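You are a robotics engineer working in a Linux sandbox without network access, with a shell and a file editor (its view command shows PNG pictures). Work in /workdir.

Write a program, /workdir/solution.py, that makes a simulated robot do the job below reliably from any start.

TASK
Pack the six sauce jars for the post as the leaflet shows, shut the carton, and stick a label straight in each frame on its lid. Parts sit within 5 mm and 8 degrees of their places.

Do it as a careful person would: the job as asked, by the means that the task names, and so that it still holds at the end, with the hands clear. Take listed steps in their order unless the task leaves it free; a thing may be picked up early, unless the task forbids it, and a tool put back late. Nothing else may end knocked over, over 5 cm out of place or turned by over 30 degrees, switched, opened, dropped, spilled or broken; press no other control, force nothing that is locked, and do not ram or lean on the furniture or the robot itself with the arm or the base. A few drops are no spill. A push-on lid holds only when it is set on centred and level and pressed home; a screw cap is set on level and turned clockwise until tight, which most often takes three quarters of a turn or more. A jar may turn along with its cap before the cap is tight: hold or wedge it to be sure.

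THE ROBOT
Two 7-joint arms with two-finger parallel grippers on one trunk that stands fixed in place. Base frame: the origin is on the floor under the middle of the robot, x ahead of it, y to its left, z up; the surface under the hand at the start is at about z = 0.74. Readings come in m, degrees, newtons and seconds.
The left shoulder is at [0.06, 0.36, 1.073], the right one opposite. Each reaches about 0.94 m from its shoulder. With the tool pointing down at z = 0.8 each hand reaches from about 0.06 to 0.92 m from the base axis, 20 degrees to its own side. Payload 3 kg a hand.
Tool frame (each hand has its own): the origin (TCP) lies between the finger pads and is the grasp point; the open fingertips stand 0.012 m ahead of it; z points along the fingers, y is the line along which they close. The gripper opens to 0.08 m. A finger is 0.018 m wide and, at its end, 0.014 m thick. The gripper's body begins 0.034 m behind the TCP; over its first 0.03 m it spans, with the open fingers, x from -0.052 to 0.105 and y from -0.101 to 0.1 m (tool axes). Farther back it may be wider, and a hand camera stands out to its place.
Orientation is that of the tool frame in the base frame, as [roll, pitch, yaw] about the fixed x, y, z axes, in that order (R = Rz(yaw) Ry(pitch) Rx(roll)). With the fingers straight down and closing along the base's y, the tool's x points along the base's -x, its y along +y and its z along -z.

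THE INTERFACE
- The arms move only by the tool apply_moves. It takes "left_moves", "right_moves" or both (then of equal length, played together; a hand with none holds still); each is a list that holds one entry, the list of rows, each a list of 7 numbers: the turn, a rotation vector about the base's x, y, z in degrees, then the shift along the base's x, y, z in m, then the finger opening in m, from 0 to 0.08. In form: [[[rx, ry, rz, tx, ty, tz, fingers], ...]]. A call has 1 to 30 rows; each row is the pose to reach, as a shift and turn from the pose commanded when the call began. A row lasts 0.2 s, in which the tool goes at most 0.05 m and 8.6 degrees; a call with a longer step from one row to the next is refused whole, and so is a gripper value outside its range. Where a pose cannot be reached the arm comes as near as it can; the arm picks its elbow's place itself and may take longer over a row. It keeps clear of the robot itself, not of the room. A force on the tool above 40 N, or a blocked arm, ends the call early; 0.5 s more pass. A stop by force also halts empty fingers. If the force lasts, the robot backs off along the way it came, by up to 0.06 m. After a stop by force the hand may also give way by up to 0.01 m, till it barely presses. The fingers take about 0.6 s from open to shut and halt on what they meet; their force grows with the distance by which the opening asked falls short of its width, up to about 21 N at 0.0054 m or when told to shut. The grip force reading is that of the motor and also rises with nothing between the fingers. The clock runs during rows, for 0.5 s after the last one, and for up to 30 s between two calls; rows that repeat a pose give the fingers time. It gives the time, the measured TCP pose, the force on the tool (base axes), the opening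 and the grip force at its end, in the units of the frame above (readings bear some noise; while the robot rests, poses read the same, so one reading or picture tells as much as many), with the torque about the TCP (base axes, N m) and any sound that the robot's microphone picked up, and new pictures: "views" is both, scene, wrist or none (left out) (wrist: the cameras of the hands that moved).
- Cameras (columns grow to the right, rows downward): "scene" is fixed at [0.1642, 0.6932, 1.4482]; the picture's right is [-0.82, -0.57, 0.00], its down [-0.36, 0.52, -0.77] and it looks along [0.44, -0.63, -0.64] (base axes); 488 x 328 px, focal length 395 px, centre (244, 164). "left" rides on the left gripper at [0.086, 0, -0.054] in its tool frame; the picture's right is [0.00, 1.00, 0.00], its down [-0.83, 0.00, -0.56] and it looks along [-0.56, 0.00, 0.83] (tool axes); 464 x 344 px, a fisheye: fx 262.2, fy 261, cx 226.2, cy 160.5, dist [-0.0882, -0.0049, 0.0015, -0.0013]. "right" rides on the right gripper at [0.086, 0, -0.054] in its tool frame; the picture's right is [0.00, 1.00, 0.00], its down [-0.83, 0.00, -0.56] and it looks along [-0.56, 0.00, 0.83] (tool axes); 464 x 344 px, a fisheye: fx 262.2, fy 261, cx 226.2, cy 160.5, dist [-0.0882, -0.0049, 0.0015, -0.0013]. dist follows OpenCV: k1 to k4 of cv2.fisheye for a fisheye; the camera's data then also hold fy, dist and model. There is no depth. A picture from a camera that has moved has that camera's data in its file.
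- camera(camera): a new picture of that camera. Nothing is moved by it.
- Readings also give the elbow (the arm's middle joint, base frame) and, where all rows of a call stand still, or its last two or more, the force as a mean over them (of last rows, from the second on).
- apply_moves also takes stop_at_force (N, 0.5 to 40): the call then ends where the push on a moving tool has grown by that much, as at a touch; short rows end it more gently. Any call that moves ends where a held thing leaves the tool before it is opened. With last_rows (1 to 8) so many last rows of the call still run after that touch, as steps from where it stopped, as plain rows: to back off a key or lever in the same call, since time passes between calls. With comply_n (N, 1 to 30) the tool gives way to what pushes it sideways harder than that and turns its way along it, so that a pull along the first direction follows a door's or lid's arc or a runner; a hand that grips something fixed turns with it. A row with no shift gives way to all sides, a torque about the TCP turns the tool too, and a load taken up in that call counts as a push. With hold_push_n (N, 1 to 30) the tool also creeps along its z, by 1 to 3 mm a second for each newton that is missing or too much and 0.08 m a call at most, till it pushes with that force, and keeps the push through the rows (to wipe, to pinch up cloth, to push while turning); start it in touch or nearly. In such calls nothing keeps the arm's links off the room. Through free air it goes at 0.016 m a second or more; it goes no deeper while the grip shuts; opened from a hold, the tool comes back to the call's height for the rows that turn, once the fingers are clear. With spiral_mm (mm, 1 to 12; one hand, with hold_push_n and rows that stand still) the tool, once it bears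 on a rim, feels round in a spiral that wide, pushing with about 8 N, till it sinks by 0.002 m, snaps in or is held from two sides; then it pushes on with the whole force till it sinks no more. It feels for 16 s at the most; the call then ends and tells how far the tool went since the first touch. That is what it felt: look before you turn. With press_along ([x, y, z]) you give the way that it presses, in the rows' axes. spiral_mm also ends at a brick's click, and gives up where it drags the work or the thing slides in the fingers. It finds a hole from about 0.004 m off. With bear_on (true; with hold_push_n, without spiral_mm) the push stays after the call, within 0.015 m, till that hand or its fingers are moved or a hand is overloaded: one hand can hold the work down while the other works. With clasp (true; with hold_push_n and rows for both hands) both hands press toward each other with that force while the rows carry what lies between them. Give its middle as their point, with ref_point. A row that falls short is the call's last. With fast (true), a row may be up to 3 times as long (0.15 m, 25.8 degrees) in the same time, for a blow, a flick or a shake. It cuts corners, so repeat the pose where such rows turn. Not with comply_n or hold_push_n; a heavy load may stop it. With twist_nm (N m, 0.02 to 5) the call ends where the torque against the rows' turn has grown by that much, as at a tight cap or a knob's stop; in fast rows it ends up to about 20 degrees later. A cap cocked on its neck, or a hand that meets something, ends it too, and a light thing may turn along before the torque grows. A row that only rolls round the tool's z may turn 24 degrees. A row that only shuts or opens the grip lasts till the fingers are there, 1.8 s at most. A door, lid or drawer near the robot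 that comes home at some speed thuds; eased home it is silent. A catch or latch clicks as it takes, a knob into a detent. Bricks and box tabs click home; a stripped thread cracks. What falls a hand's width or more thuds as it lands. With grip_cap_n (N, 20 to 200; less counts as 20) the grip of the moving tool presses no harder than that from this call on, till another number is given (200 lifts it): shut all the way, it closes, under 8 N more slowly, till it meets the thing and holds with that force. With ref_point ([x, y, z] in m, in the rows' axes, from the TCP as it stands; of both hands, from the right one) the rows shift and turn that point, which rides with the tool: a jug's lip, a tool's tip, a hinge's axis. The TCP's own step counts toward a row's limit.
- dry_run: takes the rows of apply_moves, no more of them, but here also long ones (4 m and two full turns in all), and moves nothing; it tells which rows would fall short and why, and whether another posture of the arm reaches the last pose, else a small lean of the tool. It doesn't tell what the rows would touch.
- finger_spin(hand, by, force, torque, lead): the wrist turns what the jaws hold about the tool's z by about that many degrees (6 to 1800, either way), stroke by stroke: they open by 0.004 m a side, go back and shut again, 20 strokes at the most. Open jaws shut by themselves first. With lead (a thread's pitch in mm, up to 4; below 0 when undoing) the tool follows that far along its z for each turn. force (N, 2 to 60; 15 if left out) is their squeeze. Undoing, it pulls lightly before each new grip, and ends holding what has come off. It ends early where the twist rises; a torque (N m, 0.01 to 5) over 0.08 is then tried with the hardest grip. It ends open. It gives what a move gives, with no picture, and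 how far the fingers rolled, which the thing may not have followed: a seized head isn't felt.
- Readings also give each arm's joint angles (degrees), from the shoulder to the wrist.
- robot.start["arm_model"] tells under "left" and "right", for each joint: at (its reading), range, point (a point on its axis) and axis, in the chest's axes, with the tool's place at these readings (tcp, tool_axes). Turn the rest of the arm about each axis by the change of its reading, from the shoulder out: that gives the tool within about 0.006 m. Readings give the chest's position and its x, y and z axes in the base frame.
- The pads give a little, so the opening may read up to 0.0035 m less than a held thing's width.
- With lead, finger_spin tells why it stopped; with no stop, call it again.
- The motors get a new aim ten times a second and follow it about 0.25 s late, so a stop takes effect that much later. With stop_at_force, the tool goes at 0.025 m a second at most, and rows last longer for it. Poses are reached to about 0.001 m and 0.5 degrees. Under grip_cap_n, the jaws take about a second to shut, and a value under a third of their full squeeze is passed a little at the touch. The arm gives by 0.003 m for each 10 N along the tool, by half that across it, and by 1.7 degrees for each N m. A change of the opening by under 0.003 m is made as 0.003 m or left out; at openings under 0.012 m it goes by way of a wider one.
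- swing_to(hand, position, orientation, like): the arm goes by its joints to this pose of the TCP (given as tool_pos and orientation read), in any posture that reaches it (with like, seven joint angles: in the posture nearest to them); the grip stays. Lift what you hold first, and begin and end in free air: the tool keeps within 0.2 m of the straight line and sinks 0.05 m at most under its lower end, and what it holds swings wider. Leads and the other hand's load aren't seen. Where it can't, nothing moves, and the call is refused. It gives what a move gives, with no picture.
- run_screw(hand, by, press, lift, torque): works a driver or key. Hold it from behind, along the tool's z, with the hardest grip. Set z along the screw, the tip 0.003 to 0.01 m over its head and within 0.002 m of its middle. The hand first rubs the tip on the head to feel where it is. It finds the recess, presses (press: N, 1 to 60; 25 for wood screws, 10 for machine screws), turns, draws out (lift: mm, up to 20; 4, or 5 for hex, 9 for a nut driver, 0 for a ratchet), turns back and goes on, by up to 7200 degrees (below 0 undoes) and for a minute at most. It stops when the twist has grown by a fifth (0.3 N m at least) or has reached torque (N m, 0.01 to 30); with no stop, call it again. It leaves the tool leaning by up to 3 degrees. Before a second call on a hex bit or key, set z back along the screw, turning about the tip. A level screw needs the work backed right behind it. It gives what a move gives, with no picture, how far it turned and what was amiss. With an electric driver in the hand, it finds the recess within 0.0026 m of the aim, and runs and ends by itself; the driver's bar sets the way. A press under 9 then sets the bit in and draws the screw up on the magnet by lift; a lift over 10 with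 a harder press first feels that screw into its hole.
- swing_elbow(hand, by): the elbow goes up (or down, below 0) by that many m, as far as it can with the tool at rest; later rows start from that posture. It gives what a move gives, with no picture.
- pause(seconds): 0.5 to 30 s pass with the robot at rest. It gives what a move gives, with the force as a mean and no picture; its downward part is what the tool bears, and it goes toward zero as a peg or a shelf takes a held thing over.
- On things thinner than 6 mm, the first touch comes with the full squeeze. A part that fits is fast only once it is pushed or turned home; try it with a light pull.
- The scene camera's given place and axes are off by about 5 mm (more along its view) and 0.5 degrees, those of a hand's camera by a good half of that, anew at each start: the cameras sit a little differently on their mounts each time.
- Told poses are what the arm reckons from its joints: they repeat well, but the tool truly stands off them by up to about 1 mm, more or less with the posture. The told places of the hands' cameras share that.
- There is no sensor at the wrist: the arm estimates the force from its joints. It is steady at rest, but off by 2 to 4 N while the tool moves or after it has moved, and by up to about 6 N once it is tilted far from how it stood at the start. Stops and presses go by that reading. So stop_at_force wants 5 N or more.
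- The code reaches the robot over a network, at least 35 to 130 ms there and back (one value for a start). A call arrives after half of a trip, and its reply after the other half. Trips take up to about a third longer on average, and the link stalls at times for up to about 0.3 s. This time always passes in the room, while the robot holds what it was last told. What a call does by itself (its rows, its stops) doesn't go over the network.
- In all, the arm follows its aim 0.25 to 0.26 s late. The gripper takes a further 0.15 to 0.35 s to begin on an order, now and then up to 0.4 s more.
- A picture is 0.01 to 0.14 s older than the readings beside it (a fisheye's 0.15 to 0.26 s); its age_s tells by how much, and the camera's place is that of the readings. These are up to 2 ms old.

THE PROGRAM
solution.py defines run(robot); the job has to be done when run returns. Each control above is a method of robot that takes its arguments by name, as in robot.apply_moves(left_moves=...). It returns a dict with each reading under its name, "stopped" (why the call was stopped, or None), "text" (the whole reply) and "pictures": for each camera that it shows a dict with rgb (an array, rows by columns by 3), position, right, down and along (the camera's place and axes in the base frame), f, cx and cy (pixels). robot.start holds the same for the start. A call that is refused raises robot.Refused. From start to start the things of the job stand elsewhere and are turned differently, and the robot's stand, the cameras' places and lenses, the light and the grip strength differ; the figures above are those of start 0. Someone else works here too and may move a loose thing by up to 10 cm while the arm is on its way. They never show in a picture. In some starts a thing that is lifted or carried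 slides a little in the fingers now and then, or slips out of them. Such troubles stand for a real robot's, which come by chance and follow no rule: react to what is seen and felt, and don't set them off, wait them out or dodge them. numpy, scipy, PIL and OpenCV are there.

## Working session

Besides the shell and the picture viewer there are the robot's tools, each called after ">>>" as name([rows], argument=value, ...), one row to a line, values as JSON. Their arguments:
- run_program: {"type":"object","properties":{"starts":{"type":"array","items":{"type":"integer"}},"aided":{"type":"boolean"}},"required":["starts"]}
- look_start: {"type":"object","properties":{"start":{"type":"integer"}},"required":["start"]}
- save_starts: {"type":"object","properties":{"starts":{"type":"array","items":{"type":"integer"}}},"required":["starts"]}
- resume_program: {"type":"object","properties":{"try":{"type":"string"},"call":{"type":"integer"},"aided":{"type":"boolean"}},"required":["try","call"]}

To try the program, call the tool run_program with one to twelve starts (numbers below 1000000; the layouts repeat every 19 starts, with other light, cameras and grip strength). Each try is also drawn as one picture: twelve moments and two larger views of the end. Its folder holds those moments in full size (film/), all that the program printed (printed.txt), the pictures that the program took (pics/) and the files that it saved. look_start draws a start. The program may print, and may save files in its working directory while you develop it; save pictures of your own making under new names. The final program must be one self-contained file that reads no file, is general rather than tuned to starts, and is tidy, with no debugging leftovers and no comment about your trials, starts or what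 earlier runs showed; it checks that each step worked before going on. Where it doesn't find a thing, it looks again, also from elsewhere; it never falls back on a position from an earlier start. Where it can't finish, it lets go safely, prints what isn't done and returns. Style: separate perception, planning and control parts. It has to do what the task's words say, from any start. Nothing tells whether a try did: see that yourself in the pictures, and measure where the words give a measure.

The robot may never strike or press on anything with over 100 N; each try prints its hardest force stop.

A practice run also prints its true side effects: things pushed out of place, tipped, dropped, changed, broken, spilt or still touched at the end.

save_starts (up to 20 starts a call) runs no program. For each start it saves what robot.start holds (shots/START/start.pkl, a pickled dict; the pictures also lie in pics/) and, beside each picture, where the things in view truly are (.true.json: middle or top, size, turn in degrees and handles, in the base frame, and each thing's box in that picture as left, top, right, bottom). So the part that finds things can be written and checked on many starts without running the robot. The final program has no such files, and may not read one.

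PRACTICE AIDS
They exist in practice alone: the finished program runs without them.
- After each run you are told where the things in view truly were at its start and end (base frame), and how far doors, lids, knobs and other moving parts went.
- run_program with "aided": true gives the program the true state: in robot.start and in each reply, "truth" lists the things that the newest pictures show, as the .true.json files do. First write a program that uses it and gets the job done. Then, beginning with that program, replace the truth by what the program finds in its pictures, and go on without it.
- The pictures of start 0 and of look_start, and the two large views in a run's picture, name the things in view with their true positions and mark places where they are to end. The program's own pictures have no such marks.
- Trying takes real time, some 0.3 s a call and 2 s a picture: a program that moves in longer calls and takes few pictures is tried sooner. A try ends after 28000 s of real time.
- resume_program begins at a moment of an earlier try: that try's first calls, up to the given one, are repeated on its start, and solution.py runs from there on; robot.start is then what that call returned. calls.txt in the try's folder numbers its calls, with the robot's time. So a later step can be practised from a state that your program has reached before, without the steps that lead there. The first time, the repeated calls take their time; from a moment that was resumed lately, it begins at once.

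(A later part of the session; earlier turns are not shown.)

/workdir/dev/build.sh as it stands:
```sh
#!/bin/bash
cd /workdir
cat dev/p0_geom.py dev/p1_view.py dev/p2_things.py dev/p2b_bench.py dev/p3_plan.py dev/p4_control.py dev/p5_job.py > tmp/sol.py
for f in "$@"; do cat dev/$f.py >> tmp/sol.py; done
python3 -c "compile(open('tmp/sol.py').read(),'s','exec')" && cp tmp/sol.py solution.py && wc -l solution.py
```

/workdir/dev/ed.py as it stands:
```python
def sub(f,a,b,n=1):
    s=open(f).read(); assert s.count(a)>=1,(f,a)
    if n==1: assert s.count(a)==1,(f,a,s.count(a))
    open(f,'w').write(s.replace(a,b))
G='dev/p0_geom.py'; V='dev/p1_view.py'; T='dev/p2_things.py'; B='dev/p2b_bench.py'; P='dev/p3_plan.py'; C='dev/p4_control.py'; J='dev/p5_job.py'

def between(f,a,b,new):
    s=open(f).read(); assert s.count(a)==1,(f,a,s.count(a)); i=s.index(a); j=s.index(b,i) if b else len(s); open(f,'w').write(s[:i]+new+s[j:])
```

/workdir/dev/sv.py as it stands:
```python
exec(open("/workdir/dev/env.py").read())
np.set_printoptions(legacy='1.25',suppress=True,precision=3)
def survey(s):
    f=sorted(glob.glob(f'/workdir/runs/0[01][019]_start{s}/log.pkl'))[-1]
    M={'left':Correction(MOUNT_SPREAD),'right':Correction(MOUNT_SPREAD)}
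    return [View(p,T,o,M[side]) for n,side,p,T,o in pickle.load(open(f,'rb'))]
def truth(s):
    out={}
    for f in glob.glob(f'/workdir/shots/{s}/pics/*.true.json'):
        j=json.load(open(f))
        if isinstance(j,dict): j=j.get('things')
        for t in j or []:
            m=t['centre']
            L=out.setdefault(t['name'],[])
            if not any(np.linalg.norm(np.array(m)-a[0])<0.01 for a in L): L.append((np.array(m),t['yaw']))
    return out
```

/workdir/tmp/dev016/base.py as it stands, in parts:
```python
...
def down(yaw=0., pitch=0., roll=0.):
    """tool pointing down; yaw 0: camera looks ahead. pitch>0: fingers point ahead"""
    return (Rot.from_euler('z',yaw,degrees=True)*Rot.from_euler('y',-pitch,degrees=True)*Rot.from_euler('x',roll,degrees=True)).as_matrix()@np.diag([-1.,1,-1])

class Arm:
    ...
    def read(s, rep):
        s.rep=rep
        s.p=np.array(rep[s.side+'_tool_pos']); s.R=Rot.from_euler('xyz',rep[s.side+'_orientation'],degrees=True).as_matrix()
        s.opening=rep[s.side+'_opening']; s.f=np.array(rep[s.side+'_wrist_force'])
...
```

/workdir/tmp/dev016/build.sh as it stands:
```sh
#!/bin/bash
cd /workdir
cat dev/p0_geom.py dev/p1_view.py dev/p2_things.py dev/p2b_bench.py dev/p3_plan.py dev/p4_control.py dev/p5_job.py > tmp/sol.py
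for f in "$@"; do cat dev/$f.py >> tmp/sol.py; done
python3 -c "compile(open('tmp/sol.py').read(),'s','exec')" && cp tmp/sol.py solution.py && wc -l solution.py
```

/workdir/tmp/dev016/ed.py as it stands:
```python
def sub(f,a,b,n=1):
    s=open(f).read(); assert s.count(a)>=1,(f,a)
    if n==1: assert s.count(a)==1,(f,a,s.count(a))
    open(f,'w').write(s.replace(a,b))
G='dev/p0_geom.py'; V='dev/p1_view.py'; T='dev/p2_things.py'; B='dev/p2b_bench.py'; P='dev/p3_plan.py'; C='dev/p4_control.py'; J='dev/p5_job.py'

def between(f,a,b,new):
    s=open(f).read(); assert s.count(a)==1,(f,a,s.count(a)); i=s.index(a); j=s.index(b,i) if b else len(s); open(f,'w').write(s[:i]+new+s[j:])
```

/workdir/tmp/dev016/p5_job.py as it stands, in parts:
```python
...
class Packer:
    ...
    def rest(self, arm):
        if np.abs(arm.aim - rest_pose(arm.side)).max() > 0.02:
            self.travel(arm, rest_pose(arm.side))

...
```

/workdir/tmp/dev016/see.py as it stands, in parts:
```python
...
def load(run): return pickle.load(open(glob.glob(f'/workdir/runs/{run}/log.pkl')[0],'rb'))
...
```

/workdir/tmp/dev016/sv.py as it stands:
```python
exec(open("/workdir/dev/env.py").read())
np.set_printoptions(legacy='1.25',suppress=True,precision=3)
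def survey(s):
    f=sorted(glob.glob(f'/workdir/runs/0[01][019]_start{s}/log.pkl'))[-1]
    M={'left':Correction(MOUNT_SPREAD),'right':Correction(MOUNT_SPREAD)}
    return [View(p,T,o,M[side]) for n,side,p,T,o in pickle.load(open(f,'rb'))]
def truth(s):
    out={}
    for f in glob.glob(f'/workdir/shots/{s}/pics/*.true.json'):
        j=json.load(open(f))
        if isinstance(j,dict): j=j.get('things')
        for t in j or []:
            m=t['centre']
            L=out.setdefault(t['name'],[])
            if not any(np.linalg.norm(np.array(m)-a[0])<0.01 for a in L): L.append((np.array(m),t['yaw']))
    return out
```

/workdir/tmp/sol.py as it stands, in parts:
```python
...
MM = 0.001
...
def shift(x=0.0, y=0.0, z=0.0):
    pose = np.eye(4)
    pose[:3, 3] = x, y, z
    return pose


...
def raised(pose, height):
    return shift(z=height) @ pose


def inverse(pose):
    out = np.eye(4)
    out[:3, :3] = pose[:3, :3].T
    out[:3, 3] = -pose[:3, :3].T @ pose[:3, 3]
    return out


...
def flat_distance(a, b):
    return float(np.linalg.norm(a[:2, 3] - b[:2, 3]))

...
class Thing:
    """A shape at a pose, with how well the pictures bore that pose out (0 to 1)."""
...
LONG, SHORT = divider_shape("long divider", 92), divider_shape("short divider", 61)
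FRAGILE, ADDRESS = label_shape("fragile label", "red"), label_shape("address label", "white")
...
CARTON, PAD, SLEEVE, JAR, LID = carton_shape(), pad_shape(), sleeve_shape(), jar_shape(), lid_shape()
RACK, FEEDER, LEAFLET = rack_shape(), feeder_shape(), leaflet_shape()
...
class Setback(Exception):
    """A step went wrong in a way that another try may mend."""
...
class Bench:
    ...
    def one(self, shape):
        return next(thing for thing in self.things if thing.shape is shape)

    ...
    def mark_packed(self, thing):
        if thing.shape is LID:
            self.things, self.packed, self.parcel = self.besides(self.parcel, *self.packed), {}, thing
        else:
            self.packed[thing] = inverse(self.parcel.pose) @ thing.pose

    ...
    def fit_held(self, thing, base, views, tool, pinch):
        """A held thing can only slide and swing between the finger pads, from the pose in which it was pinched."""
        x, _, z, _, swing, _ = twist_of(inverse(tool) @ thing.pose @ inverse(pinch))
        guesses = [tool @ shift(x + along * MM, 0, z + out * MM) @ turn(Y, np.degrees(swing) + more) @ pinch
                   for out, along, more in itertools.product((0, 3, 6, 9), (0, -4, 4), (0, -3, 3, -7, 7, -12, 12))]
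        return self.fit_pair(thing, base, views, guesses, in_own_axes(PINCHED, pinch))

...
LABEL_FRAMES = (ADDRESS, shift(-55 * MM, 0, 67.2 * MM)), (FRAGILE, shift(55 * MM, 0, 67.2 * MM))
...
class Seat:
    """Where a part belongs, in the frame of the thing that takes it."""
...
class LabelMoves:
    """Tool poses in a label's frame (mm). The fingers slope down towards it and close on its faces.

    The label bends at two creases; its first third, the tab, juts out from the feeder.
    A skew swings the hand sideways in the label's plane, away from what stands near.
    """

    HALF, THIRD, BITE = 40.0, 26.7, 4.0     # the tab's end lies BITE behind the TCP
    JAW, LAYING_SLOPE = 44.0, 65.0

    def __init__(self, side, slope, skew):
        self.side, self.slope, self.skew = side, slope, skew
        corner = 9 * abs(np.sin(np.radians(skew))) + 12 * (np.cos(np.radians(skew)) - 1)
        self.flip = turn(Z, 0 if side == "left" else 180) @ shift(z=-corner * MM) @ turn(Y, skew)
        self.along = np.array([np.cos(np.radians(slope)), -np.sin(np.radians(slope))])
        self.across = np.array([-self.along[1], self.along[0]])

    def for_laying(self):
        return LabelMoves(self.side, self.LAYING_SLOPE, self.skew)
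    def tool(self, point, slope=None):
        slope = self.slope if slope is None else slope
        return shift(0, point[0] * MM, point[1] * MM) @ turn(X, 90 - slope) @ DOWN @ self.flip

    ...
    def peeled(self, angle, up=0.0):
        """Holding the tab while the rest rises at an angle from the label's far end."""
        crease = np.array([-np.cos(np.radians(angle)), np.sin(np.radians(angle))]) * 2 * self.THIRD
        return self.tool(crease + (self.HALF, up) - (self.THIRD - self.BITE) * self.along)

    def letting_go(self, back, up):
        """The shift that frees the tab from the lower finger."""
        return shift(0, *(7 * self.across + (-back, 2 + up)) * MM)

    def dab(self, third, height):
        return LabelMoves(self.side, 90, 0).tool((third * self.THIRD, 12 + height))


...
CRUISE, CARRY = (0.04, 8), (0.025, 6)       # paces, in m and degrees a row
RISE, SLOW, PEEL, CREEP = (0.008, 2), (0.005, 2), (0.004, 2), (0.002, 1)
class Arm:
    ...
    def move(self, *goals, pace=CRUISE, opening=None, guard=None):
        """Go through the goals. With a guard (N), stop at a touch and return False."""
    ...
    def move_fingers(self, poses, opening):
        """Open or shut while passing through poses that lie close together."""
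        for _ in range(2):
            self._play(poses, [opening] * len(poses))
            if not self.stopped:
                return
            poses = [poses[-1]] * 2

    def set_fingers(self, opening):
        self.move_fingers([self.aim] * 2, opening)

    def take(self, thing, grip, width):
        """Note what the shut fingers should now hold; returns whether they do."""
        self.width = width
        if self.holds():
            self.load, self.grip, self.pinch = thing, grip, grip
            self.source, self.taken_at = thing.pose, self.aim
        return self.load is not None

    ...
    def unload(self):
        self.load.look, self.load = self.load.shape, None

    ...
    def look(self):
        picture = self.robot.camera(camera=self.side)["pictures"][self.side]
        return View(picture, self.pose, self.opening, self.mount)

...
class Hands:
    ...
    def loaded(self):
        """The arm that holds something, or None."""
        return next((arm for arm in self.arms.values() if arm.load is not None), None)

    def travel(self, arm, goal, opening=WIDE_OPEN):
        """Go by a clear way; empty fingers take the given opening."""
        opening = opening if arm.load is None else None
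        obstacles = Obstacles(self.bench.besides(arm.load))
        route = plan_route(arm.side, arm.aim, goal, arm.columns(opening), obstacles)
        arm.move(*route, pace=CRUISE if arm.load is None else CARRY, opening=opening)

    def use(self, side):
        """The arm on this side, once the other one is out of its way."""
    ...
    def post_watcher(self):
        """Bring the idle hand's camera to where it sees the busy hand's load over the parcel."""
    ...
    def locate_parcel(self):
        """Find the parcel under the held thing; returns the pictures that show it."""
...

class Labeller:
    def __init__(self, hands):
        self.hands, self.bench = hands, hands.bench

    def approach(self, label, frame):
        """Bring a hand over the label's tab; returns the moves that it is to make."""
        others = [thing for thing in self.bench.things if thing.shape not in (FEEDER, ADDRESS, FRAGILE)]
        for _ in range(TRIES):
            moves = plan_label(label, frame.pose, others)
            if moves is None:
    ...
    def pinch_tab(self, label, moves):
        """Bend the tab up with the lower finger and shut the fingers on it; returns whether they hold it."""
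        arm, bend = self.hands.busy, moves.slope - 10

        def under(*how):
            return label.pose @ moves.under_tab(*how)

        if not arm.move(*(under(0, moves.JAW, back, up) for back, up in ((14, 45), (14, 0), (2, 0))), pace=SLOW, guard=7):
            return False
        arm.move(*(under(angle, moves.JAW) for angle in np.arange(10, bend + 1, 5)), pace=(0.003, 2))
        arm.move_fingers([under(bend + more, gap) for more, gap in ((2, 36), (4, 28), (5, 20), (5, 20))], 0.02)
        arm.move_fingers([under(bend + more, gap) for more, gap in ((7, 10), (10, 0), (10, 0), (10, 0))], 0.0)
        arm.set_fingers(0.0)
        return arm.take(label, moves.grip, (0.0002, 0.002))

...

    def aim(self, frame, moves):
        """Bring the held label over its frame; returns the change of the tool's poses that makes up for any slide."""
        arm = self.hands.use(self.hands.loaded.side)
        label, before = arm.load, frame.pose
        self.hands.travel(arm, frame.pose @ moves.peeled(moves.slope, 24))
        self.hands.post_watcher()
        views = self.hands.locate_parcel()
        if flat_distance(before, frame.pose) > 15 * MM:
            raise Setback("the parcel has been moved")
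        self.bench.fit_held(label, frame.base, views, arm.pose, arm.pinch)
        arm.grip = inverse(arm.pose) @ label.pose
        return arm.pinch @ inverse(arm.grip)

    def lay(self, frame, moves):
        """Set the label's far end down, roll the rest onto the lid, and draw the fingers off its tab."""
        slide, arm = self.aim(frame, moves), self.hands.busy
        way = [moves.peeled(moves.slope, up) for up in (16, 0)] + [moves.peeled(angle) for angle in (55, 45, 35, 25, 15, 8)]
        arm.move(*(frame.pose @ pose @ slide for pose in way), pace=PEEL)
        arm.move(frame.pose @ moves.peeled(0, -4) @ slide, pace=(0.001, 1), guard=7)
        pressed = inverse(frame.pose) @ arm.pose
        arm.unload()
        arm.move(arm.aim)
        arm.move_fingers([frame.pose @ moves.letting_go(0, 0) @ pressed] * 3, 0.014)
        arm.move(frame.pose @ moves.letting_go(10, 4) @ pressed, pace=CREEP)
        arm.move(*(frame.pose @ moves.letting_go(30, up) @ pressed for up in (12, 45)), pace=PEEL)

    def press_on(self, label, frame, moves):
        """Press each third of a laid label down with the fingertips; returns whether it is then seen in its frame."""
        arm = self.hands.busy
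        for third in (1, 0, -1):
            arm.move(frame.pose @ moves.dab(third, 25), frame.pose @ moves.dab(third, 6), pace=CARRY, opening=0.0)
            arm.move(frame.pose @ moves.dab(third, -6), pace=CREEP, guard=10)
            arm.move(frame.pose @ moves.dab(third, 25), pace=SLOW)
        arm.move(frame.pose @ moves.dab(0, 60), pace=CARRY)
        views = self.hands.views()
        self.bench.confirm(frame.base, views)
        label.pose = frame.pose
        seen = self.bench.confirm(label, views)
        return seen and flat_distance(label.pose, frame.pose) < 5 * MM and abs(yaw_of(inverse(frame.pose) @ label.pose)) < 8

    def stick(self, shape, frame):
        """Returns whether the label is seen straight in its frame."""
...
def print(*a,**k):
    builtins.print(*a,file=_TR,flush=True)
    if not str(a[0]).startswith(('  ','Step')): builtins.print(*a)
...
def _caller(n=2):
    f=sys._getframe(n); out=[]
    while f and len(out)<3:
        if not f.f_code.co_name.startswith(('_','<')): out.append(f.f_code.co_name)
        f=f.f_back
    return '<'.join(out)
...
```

```bash
cd /workdir; python3 - <<'E'
exec(open('dev/ed.py').read())
between(P,'    def letting_go(self','    def dab(self','''    def hanging(self):
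        """The held label hangs straight down over the frame's middle."""
        return self.tool((0, 2 * self.HALF + 24), 90)

    def letting_go(self, pressed):
        """Poses that free the tab from the lower finger, to which it sticks, without lifting the rest.

        The fingers part a little, with the lower one staying at the tab. Then the hand rocks upright
        and sinks, till one fingertip hovers over the label and the other, behind it, has bent the tab down.
        """
        tip_height = (pressed @ inverse(self.flip) @ shift(z=12 * MM))[2, 3] / MM
        overlap = np.clip(self.THIRD + tip_height / self.along[1], 8, 22)
        behind = np.sqrt((self.THIRD + 1) ** 2 - (overlap + self.HOVER) ** 2)
        parted = [shift(0, *(gap / 2 * self.across + (0, 0.5)) * MM) @ pressed for gap in (8, self.PARTED)]
        return parted, self.tool((self.THIRD - self.HALF - behind + self.PARTED / 2, 12 + self.HOVER), 90)

''')
sub(P,'''    JAW, LAYING_SLOPE = 44.0, 65.0
''','''    JAW, LAYING_SLOPE = 44.0, 65.0
    PARTED, HOVER = 26.0, 1.8
''')
between(J,'    def aim(self, frame, moves):','    def press_on','''    def aim(self, frame, moves):
        """Bring the held label over its frame; returns the change of the tool's poses that makes up for any slide."""
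        arm = self.hands.use(self.hands.loaded.side)
        label, before = arm.load, frame.pose
        self.hands.travel(arm, frame.pose @ moves.hanging())
        self.hands.post_watcher()
        views = self.hands.locate_parcel()
        if flat_distance(before, frame.pose) > 15 * MM:
            raise Setback("the parcel has been moved")
        self.bench.fit_held(label, frame.base, views, arm.pose, arm.pinch)
        arm.grip = inverse(arm.pose) @ label.pose
        return arm.pinch @ inverse(arm.grip)

    def lay(self, frame, moves):
        """Set the label's far end down, roll the rest onto the lid, and part the fingers from its tab."""
        slide, arm = self.aim(frame, moves), self.hands.busy
        label = arm.load
        arm.move(frame.pose @ moves.peeled(moves.slope, 16) @ slide, pace=CARRY)
        arm.move(*(frame.pose @ moves.peeled(angle) @ slide for angle in (moves.slope, 55, 45, 35, 25, 15, 8)), pace=PEEL)
        arm.move(frame.pose @ moves.peeled(0, -7) @ slide, pace=(0.001, 1), guard=7)
        parted, upright_pose = moves.letting_go(inverse(frame.pose) @ arm.pose)
        arm.unload()
        arm.move(arm.aim)
        for pose, gap in zip(parted, (8, moves.PARTED)):
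            arm.move_fingers([arm.aim, frame.pose @ pose, frame.pose @ pose], gap * MM)
        arm.move(frame.pose @ upright_pose, pace=CREEP, guard=7)
        arm.set_fingers(0.06)
        arm.move(raised(arm.aim, 0.09), pace=RISE)
        arm.set_fingers(0.0)
        if arm.take(label, arm.pinch, PINCHED_LABEL):
            raise Setback(f"the {label.shape.name} stuck to the fingers")

''')
sub(J,'arm.take(label, moves.grip, (0.0002, 0.002))','arm.take(label, moves.grip, PINCHED_LABEL)')
sub(J,'''class Labeller:
''','''PINCHED_LABEL = 0.0002, 0.002       # the range of the opening's reading while a label is held


class Labeller:
''')
E
cat > dev/mkresume.py <<'E'
# mkresume.py RUN STATECALL -> dev/xstate.py : restores the believed state in a resumed try
import sys,pickle,base64,numpy as np
S=pickle.load(open(f'/workdir/runs/{sys.argv[1]}/states.pkl','rb')); st=S[int(sys.argv[2])][2]
def plain(o):
    if isinstance(o,np.ndarray): return o.tolist()
    if isinstance(o,dict): return {k:plain(v) for k,v in o.items()}
    if isinstance(o,(list,tuple)): return [plain(v) for v in o]
    return float(o) if isinstance(o,np.floating) else o
open('/workdir/dev/xstate.py','w').write('\n_ST='+repr(plain(st))+'''
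def restore(hands):
    SH={s.name:s for s in (CARTON,PAD,RACK,SLEEVE,JAR,LID,FEEDER,LEAFLET,LONG,SHORT,FRAGILE,ADDRESS)}; b=hands.bench
    b.things=[Thing(SH[n],np.array(p)) for n,p,l in _ST['things']]
    for t,(n,p,l) in zip(b.things,_ST['things']): t.level=l
    b.packed={b.things[i]:np.array(o) for i,o in _ST['packed'].items()}; b.spots=[np.array(s) for s in _ST['spots']]
    b.parcel=next((t for t in b.things if t.shape is CARTON),None) or b.one(LID)
    for s,(m,aim,asked) in _ST['arms'].items(): hands.arms[s].mount.pose=np.array(m)
    if hands.busy.side!=_ST['busy']: hands.busy,hands.idle=hands.idle,hands.busy
''')
E
python3 dev/mkresume.py 018_start13 363
cat > dev/xlabel.py <<'E'

_play1=Arm._play
def _play2(self,poses,openings,**kw):
    _play1(self,poses,openings,**kw)
    c=_caller()
    if 'lay' in c and 'aim' not in c: self.look()
Arm._play=_play2
def leaflet_steps(hands, flaws):
    bench, labeller = hands.bench, Labeller(hands)
    yield "restore"
    restore(hands); arm=hands.busy; label=bench.one(ADDRESS); moves=LabelMoves('left',65,0); arm.asked=0.0
    assert arm.take(label,moves.grip,PINCHED_LABEL)
    frame=Seat(bench.parcel,LABEL_FRAMES[0][1])
    labeller.lay(frame,moves); print('straight',labeller.press_on(label,frame,moves)); bench.mark_packed(label)
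    for shape, offset in LABEL_FRAMES[1:]:
        yield f"the {shape.name}"
        if not labeller.stick(shape, Seat(bench.parcel, offset)):
            flaws.append(f"the {shape.name} is not seen straight in its frame")
E
dev/build.sh tail xstate xlabel; sed -n '374,380p' runs/018_start13/calls.txt | cut -c1-150; cat > tmp/q.py <<'E'
exec(open('dev/sv.py').read())
m=LabelMoves('left',65,0); p=m.peeled(0)
print(np.round(p[:3,3]*1000,1)); a,b=m.letting_go(p)
for x in a+[b]: print(np.round(x[:3,3]*1000,1),np.round(x[:3,2],2))
m=LabelMoves('left',65,-16); p=m.peeled(0,-3); a,b=m.letting_go(p)
for x in [p]+a+[b]: print(np.round(x[:3,3]*1000,1),np.round(x[:3,2],2))
E
python3 tmp/q.py
```

```text
2001 solution.py
374 838.2 s apply_moves
375 842.4 s apply_moves
376 842.4 s camera
377 842.5 s camera
378 848.7 s apply_moves
379 852.0 s apply_moves
380 852.8 s apply_moves
[  0.  -23.   20.6]
[  0.  -19.4  22.8] [ 0.    0.42 -0.91]
[  0.  -11.2  26.6] [ 0.    0.42 -0.91]
[  0.  -21.5  13.8] [ 0.  0. -1.]
[  0.  -23.8  19.4] [ 0.28  0.41 -0.87]
[  0.  -20.2  21.6] [ 0.28  0.41 -0.87]
[  0.  -12.1  25.4] [ 0.28  0.41 -0.87]
[  0.  -18.2  15.8] [ 0.28  0.   -0.96]
```

```bash
cd /workdir; ls; ls dev runs; wc -l dev/p*.py solution.py
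```

```text
dev
pics
runs
shots
solution.py
start0
tmp
dev:
base.py
build.sh
crop.py
d0.py
e1.py
e2.py
e3.py
e4.py
e5.py
e6.py
e7.py
e8.py
ed.py
env.py
held.py
mkresume.py
mont.py
p0_geom.py
p1_view.py
p2_things.py
p2b_bench.py
p3_plan.py
p4_control.py
p5_job.py
see.py
show.py
sv.py
t1.py
t10.py
t11.py
t2.py
t3.py
t4.py
t5.py
t6.py
t7.py
t8.py
t9.py
tail.py
tools.py
tr.sh
x_control.py
xlabel.py
xstate.py

runs:
002_start4
003_start0
004_start0
005_start0
006_start0
007_start0
008_start0
009_start1
009_start8
010_start0
010_start10
010_start11
010_start12
010_start13
010_start2
010_start3
010_start4
010_start5
010_start6
010_start7
010_start9
011_start14
011_start15
011_start16
011_start17
011_start18
012_start0
013_start0
013_start1
013_start13
013_start5
014_start0
014_start1
014_start13
014_start5
015_start0
015_start1
015_start13
015_start5
016_start1
016_start13
016_start2
016_start7
017_start1
018_start13
018_start16
018_start2
018_start8
019_start1
019_start13
019_start2
019_start8
    80 dev/p0_geom.py
   458 dev/p1_view.py
   175 dev/p2_things.py
   173 dev/p2b_bench.py
   400 dev/p3_plan.py
   112 dev/p4_control.py
   478 dev/p5_job.py
  2001 solution.py
  3877 total
```

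```bash
cd /workdir; cat dev/p5_job.py
```

```text
# ---------------------------------------------------------------------------
# Control 2: both arms, getting about the bench and looking at it
# ---------------------------------------------------------------------------

TRIES = 6
LOOK_HEIGHT = BENCH + 0.125


class Hands:
    """One arm is busy at a time. The other one rests, or watches it with its camera."""

    def __init__(self, robot, bench):
        self.arms, self.bench = {side: Arm(robot, side) for side in SIDES}, bench
        self.busy, self.idle = self.arms.values()
        self.watching = False

    @property
    def loaded(self):
        """The arm that holds something, or None."""
        return next((arm for arm in self.arms.values() if arm.load is not None), None)

    def travel(self, arm, goal, opening=WIDE_OPEN):
        """Go by a clear way; empty fingers take the given opening."""
        opening = opening if arm.load is None else None
        obstacles = Obstacles(self.bench.besides(arm.load))
        route = plan_route(arm.side, arm.aim, goal, arm.columns(opening), obstacles)
        arm.move(*route, pace=CRUISE if arm.load is None else CARRY, opening=opening)

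    def use(self, side):
        """The arm on this side, once the other one is out of its way."""
        if side != self.busy.side:
            self.busy, self.idle = self.idle, self.busy
        self.watching = False
        if np.abs(self.idle.aim - rest_pose(self.idle.side)).max() > 0.02:
            self.travel(self.idle, rest_pose(self.idle.side))
        return self.busy

    def set_down(self, pose, tool):
        """Let the held thing go at a pose, which it has with the tool at the given one, and rise."""
        arm = self.use(self.loaded.side)
        thing = arm.load
        self.travel(arm, raised(tool, 0.05))
        arm.move(raised(tool, 0.015), raised(tool, -0.001), pace=SLOW, guard=7)
        arm.let_go(min(arm.opening + 0.018, WIDE_OPEN))
        thing.pose = pose
        arm.move(raised(arm.aim, 0.07), pace=RISE)

    def put_back(self):
        self.set_down(self.loaded.source, self.loaded.taken_at)

    def back_off(self, arm):
        """Rise clear with what is still held, or with open fingers."""
        for _ in range(2):
            with contextlib.suppress(Setback):
                if arm.load is not None and not arm.holds():
                    self.bench.note_fall(arm.load, arm.source)
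                    arm.unload()
                if arm.load is None and arm.opening < 0.05:
                    arm.set_fingers(arm.opening + 0.014)
                arm.move(raised(arm.pose, max(LOOK_HEIGHT - arm.pose[2, 3], 0.01)), pace=SLOW)
                return

    @contextlib.contextmanager
    def recovering(self):
        """A setback ends the block, and leaves the hands ready for another try."""
        try:
            yield
        except Setback as setback:
            print(f"Setback: {setback}.")
            for arm in self.busy, self.idle:
                self.back_off(arm)

    def withdraw(self):
        """Put back whatever is still held, and take both hands clear."""
        for _ in range(TRIES):
            with self.recovering():
                if self.loaded:
                    self.put_back()
                self.use(self.busy.side)
                self.use(self.idle.side)
                return

    def views(self):
        return [self.busy.look()] + ([self.idle.watch(self.busy)] if self.watching else [])

    def view_of(self, place, distance, swing):
        """A list with one picture of a place, or with none if the busy arm cannot get there."""
        arm = self.use(self.busy.side)
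        pose = plan_viewpoint(arm.side, place, distance, swing, Obstacles(self.bench.besides(arm.load)))
        if pose is None:
            return []
        self.travel(arm, pose)
        return [arm.look()]

    def sweep(self):
        """Pictures of the whole bench, as far as empty hands can take them."""
        views = []
        for side in (side for side in SIDES if self.arms[side].load is None):
            arm = self.use(side)
            for pose in sweep_poses(side):
                self.travel(arm, pose)
                views.append(arm.look())
        return views

    def post_watcher(self):
        """Bring the idle hand's camera to where it sees the busy hand's load over the parcel."""
        hand = hand_as_thing(self.busy.pose, self.busy.opening)
        pose = plan_watch(self.idle.side, hand, self.busy.load, self.bench.parcel, self.bench.things)
        if pose is not None:
            self.watching = True
            with contextlib.suppress(Setback):      # a view from short of that pose will do
                self.travel(self.idle, pose)

    def take_stock(self):
        """Find all things of the job, with closer looks at doubtful ones."""
        views = self.sweep()
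        for _ in range(3):
            doubtful = self.bench.take_stock(views)
            if not doubtful:
                break
            for thing in doubtful[:3]:
                self.use(min(SIDES, key=lambda side: abs(np.linalg.norm(thing.place - SHOULDERS[side]) - 0.55)))
                views += self.view_of(thing.place, 0.28, 0)

    def calibrate(self, side):
        """Learn how a hand's camera sits, from pictures of the foam pad taken from three sides."""
        pad, mount = self.bench.one(PAD), self.arms[side].mount
        for _ in range(TRIES):
            with self.recovering():
                self.use(side)
                views = [view for swing in (-70, 0, 70) for view in self.view_of(pad.place, 0.22, swing)]
                before = pad.pose, mount.pose
                fit([pad], views, others=self.bench.things, reaches=WIDE_FIT, mounts=[mount])
                if pad.support > 0.85:
                    return
                pad.pose, mount.pose = before
                self.locate(pad)
        raise Unfinished(f"the {side} camera could not be calibrated")

    def locate(self, thing):
        """Find a thing from where the busy arm is, else from elsewhere. Returns the picture if the first one did."""
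        bench, view, views = self.bench, self.busy.look(), []
        if bench.confirm(thing, [view]) or bench.search(thing, [view], 0.15):
            return view
        for swing in (0, -60, 60):
            fresh = self.view_of(thing.place, 0.30, swing)
            if fresh and (bench.confirm(thing, fresh) or bench.search(thing, fresh, 0.22)):
                return None
            views += fresh
        if (views and bench.search(thing, views, 0.15, perched=True)) or bench.search(thing, self.sweep(), 1.0):
            return None
        raise Unfinished(f"the {thing.shape.name} cannot be found")

    def locate_parcel(self):
        """Find the parcel under the held thing; returns the pictures that show it."""
        parcel, views = self.bench.parcel, self.views()
        if self.bench.confirm(parcel, views) or self.bench.search(parcel, views, 0.15):
            return views
        self.use(self.idle.side)
        self.locate(parcel)
        raise Setback(f"the {parcel.shape.name} was hidden or has been moved")


# ---------------------------------------------------------------------------
# Control 3: bringing parts to their seats
# ---------------------------------------------------------------------------

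class Packer:
    def __init__(self, hands):
        self.hands, self.bench = hands, hands.bench

    def plan(self, part, goal):
        return plan_transfer(part, goal, self.bench.besides(part), self.hands.busy.side)

    def next_part(self, shape, goal):
        """The loose part that lies in or on the parcel, else the nearest one that a hand can bring to the goal."""
        def distance(part):
            return flat_distance(part.pose, self.bench.parcel.pose)

        parts = sorted(self.bench.loose(shape), key=distance)
        return next((part for part in parts if distance(part) < 0.11 or self.plan(part, goal)), parts[0])

    def approach(self, part, goal):
        """Bring a hand over a part, for a grasp that also suits its goal; returns the grasp and a picture."""
        view = None
        for _ in range(TRIES):
            plan = self.plan(part, goal)
            if plan is None:
                break
            arm, tool = self.hands.use(plan.side), part.pose @ turn(Z, plan.turn) @ plan.grasp
            above = raised(tool, max(LOOK_HEIGHT - tool[2, 3], 0.06))
            if view is not None and flat_distance(arm.pose, above) < 0.02 and (arm.pose[:3, 0] @ above[:3, 0]) > 0.8:
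                part.pose = part.pose @ turn(Z, plan.turn)
                arm.move(above, raised(tool, 0.032), pace=CARRY)
                return plan.grasp, view
            self.hands.travel(arm, above, HANDLING[part.shape].approach)
            view = self.hands.locate(part)
            for moved in self.bench.review([view], part.place) if view else []:
                with contextlib.suppress(Unfinished):
                    self.hands.locate(moved)
        raise Setback(f"the {part.shape.name} is not where the hand can take it")

    def pick(self, part, goal):
        """Take a part and lift it a little."""
        tool_in_part, view = self.approach(part, goal)
        arm, way = self.hands.busy, HANDLING[part.shape]
        before, views = part.pose, [arm.look()]
        if not self.bench.confirm(part, views) or flat_distance(before, part.pose) > 4 * MM:
            raise Setback(f"the {part.shape.name} is no longer under the hand")
        self.bench.confirm(part, views + [view])
        tool = part.pose @ tool_in_part
        if not arm.move(raised(tool, 0.030), tool, pace=SLOW, guard=7):
            raise Setback(f"the fingers met something at the {part.shape.name}")
        arm.set_fingers(way.squeeze)
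        if not arm.take(part, inverse(tool_in_part), way.width):
            raise Setback(f"the fingers did not get hold of the {part.shape.name}")
        arm.move(raised(arm.aim, 0.02), pace=SLOW)

    def best_turn(self, goal):
        """The turn that the held part best has at a goal."""
        arm = self.hands.busy
        way = HANDLING[arm.load.shape]
        cost, angle = best_turn(arm.side, raised(goal, way.drop), inverse(arm.grip), way.turns, way.release,
                                Obstacles(self.bench.besides(arm.load)))
        if not np.isfinite(cost):
            raise Setback(f"the hand cannot bring the {arm.load.shape.name} to its place")
        return turn(Z, angle)

    def fetch(self, part, goal):
        """Take a part in a grasp that suits its goal. A fallen or distant one is first stood on a free spot."""
        if self.plan(part, goal) is None:
            spot = plan_stopover(part, goal, self.bench.besides(part), self.bench.spots, self.hands.busy.side)
            if spot is None:
                raise Unfinished(f"no hand can bring the {part.shape.name} to its place")
            self.pick(part, spot)
            spot = spot @ self.best_turn(spot)
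            self.hands.set_down(spot, spot @ inverse(self.hands.busy.grip))
        self.pick(part, goal)

    def carry(self, seat, watched):
        """Bring the held part high over its seat; returns its turn there."""
        arm = self.hands.use(self.hands.loaded.side)
        turned = self.best_turn(seat.pose)
        tops = [apply(thing.pose, thing.shape.tops)[:, 2].max() for thing in self.bench.packed]
        over = raised(seat.pose @ turned, max([*tops, BENCH + 0.064]) + 0.016 - seat.pose[2, 3])
        self.hands.travel(arm, over @ inverse(arm.grip))
        if watched:
            self.hands.post_watcher()
        return turned

    def aim(self, seat, watched):
        """Bring the held part right over the mouth of its seat, by pictures that show both; returns its turn."""
        turned, arm = self.carry(seat, watched), self.hands.busy
        part, way = arm.load, HANDLING[arm.load.shape]
        for attempt in range(8):
            views = self.hands.locate_parcel()
            if not self.bench.fit_held(part, seat.base, views, arm.pose, arm.pinch):
                raise Setback(f"the {part.shape.name} cannot be seen over its place")
            arm.grip = inverse(arm.pose) @ part.pose
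            over = raised(seat.pose @ turned, way.mouth + 0.006)
            aside, high, lean = misfit(part.shape, part.pose, over)
            if aside < way.play * (1 + attempt / 4) and high < 4 * MM and lean < 2:
                return turned
            if aside > 15 * MM:
                turned = self.carry(seat, watched)
            elif not arm.move(*(raised(over, up) @ inverse(arm.grip) for up in (max(high, 0) / 2, 0)), pace=SLOW, guard=7):
                break
        raise Setback(f"the {part.shape.name} cannot be lined up with its place")

    def insert(self, seat, watched):
        """Lower the held part till it is home, let go and rise."""
        turned, arm = self.aim(seat, watched), self.hands.busy
        part, way = arm.load, HANDLING[arm.load.shape]
        path = [seat.pose @ step @ turned @ inverse(arm.grip) for step in way_in(part.shape)]
        arm.move(*path, pace=CREEP, guard=way.push)
        short = arm.pose[2, 3] - path[-1][2, 3]
        if short > 5 * MM:
            arm.move(raised(arm.pose, way.mouth + 0.012 - short), pace=SLOW)
            raise Setback(f"the {part.shape.name} does not go in")
        arm.let_go(way.release)
        arm.move(raised(arm.aim, 0.06), pace=RISE)

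    def sits(self, part, seat):
        """Whether a part that left the fingers sits in its seat; in doubt, it is looked at from the sides too."""
        if flat_distance(part.pose, seat.pose) > 0.03:
            return False
        turned = turn(Z, 180 * (part.pose[:3, 0] @ seat.pose[:3, 0] < 0))
        views = self.hands.views()
        for swing in (None, -50, 50):
            if swing is not None:
                views += self.hands.view_of(seat.pose[:3, 3] + 0.04 * Z, 0.22, swing)
            part.pose = seat.pose @ turned
            seen = self.bench.fit_seated(part, seat.base, views)
            aside, high, lean = misfit(part.shape, part.pose, seat.pose @ turned)
            if seen and aside < 4 * MM and high < 4 * MM and lean < 6:
                part.pose = upright(*part.place[:2], seat.pose[2, 3], yaw_of(part.pose))
                return True
        return False

    def pack_one(self, shape, seats):
        """Put a part in the first of the free seats; returns the seat in which it is then seen."""
        hands = self.hands
        for attempt in range(TRIES):
            with hands.recovering():
                if hands.loaded and attempt % 3 == 2:
                    hands.put_back()
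                if not hands.loaded:
                    part = self.next_part(shape, seats[0].pose)
                    self.fetch(part, seats[0].pose)
                self.insert(seats[0], HANDLING[shape].watched or attempt > 0)
            with hands.recovering():
                if not hands.loaded:
                    seat = min(seats, key=lambda seat: flat_distance(seat.pose, part.pose))
                    if self.sits(part, seat):
                        self.bench.mark_packed(part)
                        return seat
                    hands.locate(part)
        raise Unfinished(f"the {shape.name} could not be put in its place")

    def pack(self, shape, seats):
        while seats:
            filled = self.pack_one(shape, seats)
            seats = [seat for seat in seats if seat is not filled]


# ---------------------------------------------------------------------------
# Control 4: sticking labels
# ---------------------------------------------------------------------------

PINCHED_LABEL = 0.0002, 0.002       # the range of the opening's reading while a label is held


class Labeller:
    def __init__(self, hands):
        self.hands, self.bench = hands, hands.bench

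    def approach(self, label, frame):
        """Bring a hand over the label's tab; returns the moves that it is to make."""
        others = [thing for thing in self.bench.things if thing.shape not in (FEEDER, ADDRESS, FRAGILE)]
        for _ in range(TRIES):
            moves = plan_label(label, frame.pose, others)
            if moves is None:
                raise Unfinished(f"no hand can reach the {label.shape.name}")
            arm, before = self.hands.use(moves.side), label.pose
            self.hands.travel(arm, label.pose @ moves.under_tab(0, moves.JAW, 14, 50), moves.JAW * MM)
            if self.hands.locate(label) and flat_distance(before, label.pose) < 6 * MM:
                return moves
        raise Setback(f"the {label.shape.name} does not stay in one place")

    def pinch_tab(self, label, moves):
        """Bend the tab up with the lower finger and shut the fingers on it; returns whether they hold it."""
        arm, bend = self.hands.busy, moves.slope - 10

        def under(*how):
            return label.pose @ moves.under_tab(*how)

        if not arm.move(*(under(0, moves.JAW, back, up) for back, up in ((14, 45), (14, 0), (2, 0))), pace=SLOW, guard=7):
            return False
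        arm.move(*(under(angle, moves.JAW) for angle in np.arange(10, bend + 1, 5)), pace=(0.003, 2))
        arm.move_fingers([under(bend + more, gap) for more, gap in ((2, 36), (4, 28), (5, 20), (5, 20))], 0.02)
        arm.move_fingers([under(bend + more, gap) for more, gap in ((7, 10), (10, 0), (10, 0), (10, 0))], 0.0)
        arm.set_fingers(0.0)
        return arm.take(label, moves.grip, PINCHED_LABEL)

    def peel(self, label, frame):
        """Take a label off the feeder; returns the moves for laying it."""
        moves = self.approach(label, frame)
        arm, start = self.hands.busy, label.pose
        if not self.pinch_tab(label, moves):
            arm.set_fingers(max(arm.asked, 0.014))
            arm.move(shift(*(-0.025 * start[:3, 1])) @ arm.aim, pace=SLOW)
            raise Setback(f"the fingers did not get hold of the {label.shape.name}")
        arm.move(*(start @ moves.peeled(angle) for angle in np.arange(10, moves.slope + 1, 5)),
                 start @ moves.peeled(moves.slope, 30), pace=PEEL)
        return moves.for_laying()

    def aim(self, frame, moves):
        """Bring the held label over its frame; returns the change of the tool's poses that makes up for any slide."""
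        arm = self.hands.use(self.hands.loaded.side)
        label, before = arm.load, frame.pose
        self.hands.travel(arm, frame.pose @ moves.hanging())
        self.hands.post_watcher()
        views = self.hands.locate_parcel()
        if flat_distance(before, frame.pose) > 15 * MM:
            raise Setback("the parcel has been moved")
        self.bench.fit_held(label, frame.base, views, arm.pose, arm.pinch)
        arm.grip = inverse(arm.pose) @ label.pose
        return arm.pinch @ inverse(arm.grip)

    def lay(self, frame, moves):
        """Set the label's far end down, roll the rest onto the lid, and part the fingers from its tab."""
        slide, arm = self.aim(frame, moves), self.hands.busy
        label = arm.load
        arm.move(frame.pose @ moves.peeled(moves.slope, 16) @ slide, pace=CARRY)
        arm.move(*(frame.pose @ moves.peeled(angle) @ slide for angle in (moves.slope, 55, 45, 35, 25, 15, 8)), pace=PEEL)
        arm.move(frame.pose @ moves.peeled(0, -7) @ slide, pace=(0.001, 1), guard=7)
        parted, upright_pose = moves.letting_go(inverse(frame.pose) @ arm.pose)
        arm.unload()
        arm.move(arm.aim)
        for pose, gap in zip(parted, (8, moves.PARTED)):
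            arm.move_fingers([arm.aim, frame.pose @ pose, frame.pose @ pose], gap * MM)
        arm.move(frame.pose @ upright_pose, pace=CREEP, guard=7)
        arm.set_fingers(0.06)
        arm.move(raised(arm.aim, 0.09), pace=RISE)
        arm.set_fingers(0.0)
        if arm.take(label, arm.pinch, PINCHED_LABEL):
            raise Setback(f"the {label.shape.name} stuck to the fingers")

    def press_on(self, label, frame, moves):
        """Press each third of a laid label down with the fingertips; returns whether it is then seen in its frame."""
        arm = self.hands.busy
        for third in (1, 0, -1):
            arm.move(frame.pose @ moves.dab(third, 25), frame.pose @ moves.dab(third, 6), pace=CARRY, opening=0.0)
            arm.move(frame.pose @ moves.dab(third, -6), pace=CREEP, guard=10)
            arm.move(frame.pose @ moves.dab(third, 25), pace=SLOW)
        arm.move(frame.pose @ moves.dab(0, 60), pace=CARRY)
        views = self.hands.views()
        self.bench.confirm(frame.base, views)
        label.pose = frame.pose
        seen = self.bench.confirm(label, views)
        return seen and flat_distance(label.pose, frame.pose) < 5 * MM and abs(yaw_of(inverse(frame.pose) @ label.pose)) < 8

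    def stick(self, shape, frame):
        """Returns whether the label is seen straight in its frame."""
        hands, label = self.hands, self.bench.one(shape)
        for _ in range(TRIES):
            with hands.recovering():
                if not hands.loaded:
                    moves = self.peel(label, frame)
                self.lay(frame, moves)
            if not hands.loaded and flat_distance(label.pose, frame.pose) < 0.04:
                break
        else:
            raise Unfinished(f"the {shape.name} could not be brought to its frame")
        straight = False
        for _ in range(2):
            with hands.recovering():
                straight = straight or self.press_on(label, frame, moves)
        self.bench.mark_packed(label)
        return straight


# ---------------------------------------------------------------------------
# The job
# ---------------------------------------------------------------------------

def leaflet_steps(hands, flaws):
    """Does the job; yields the name of each step before it begins."""
    bench, packer, labeller = hands.bench, Packer(hands), Labeller(hands)
    yield "finding the things"
    hands.take_stock()
    for side in reversed(SIDES):
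        hands.calibrate(side)
    for step, shape, offsets in (("the foam pad", PAD, [PAD_SEAT]), ("the long divider", LONG, [LONG_SEAT]),
                                 ("the short dividers", SHORT, SHORT_SEATS), ("the net sleeves", SLEEVE, CELL_SEATS)):
        yield step
        packer.pack(shape, [Seat(bench.parcel, offset) for offset in offsets])
    yield "the jars"
    packer.pack(JAR, [Seat(thing, np.eye(4)) for thing in bench.packed if thing.shape is SLEEVE])
    yield "the lid"
    packer.pack(LID, [Seat(bench.parcel, LID_SEAT)])
    for shape, offset in LABEL_FRAMES:
        yield f"the {shape.name}"
        if not labeller.stick(shape, Seat(bench.parcel, offset)):
            flaws.append(f"the {shape.name} is not seen straight in its frame")


def run(robot):
    hands, step, flaws = Hands(robot, Bench()), None, []
    try:
        for step in leaflet_steps(hands, flaws):
            print(f"Step: {step}.")
    except (Setback, Unfinished) as trouble:
        flaws.append(f"{step} and what follows, as {trouble}")
    hands.withdraw()
    print(f"Not done: {'; '.join(flaws)}." if flaws else "The parcel is packed, shut and labelled.")
```

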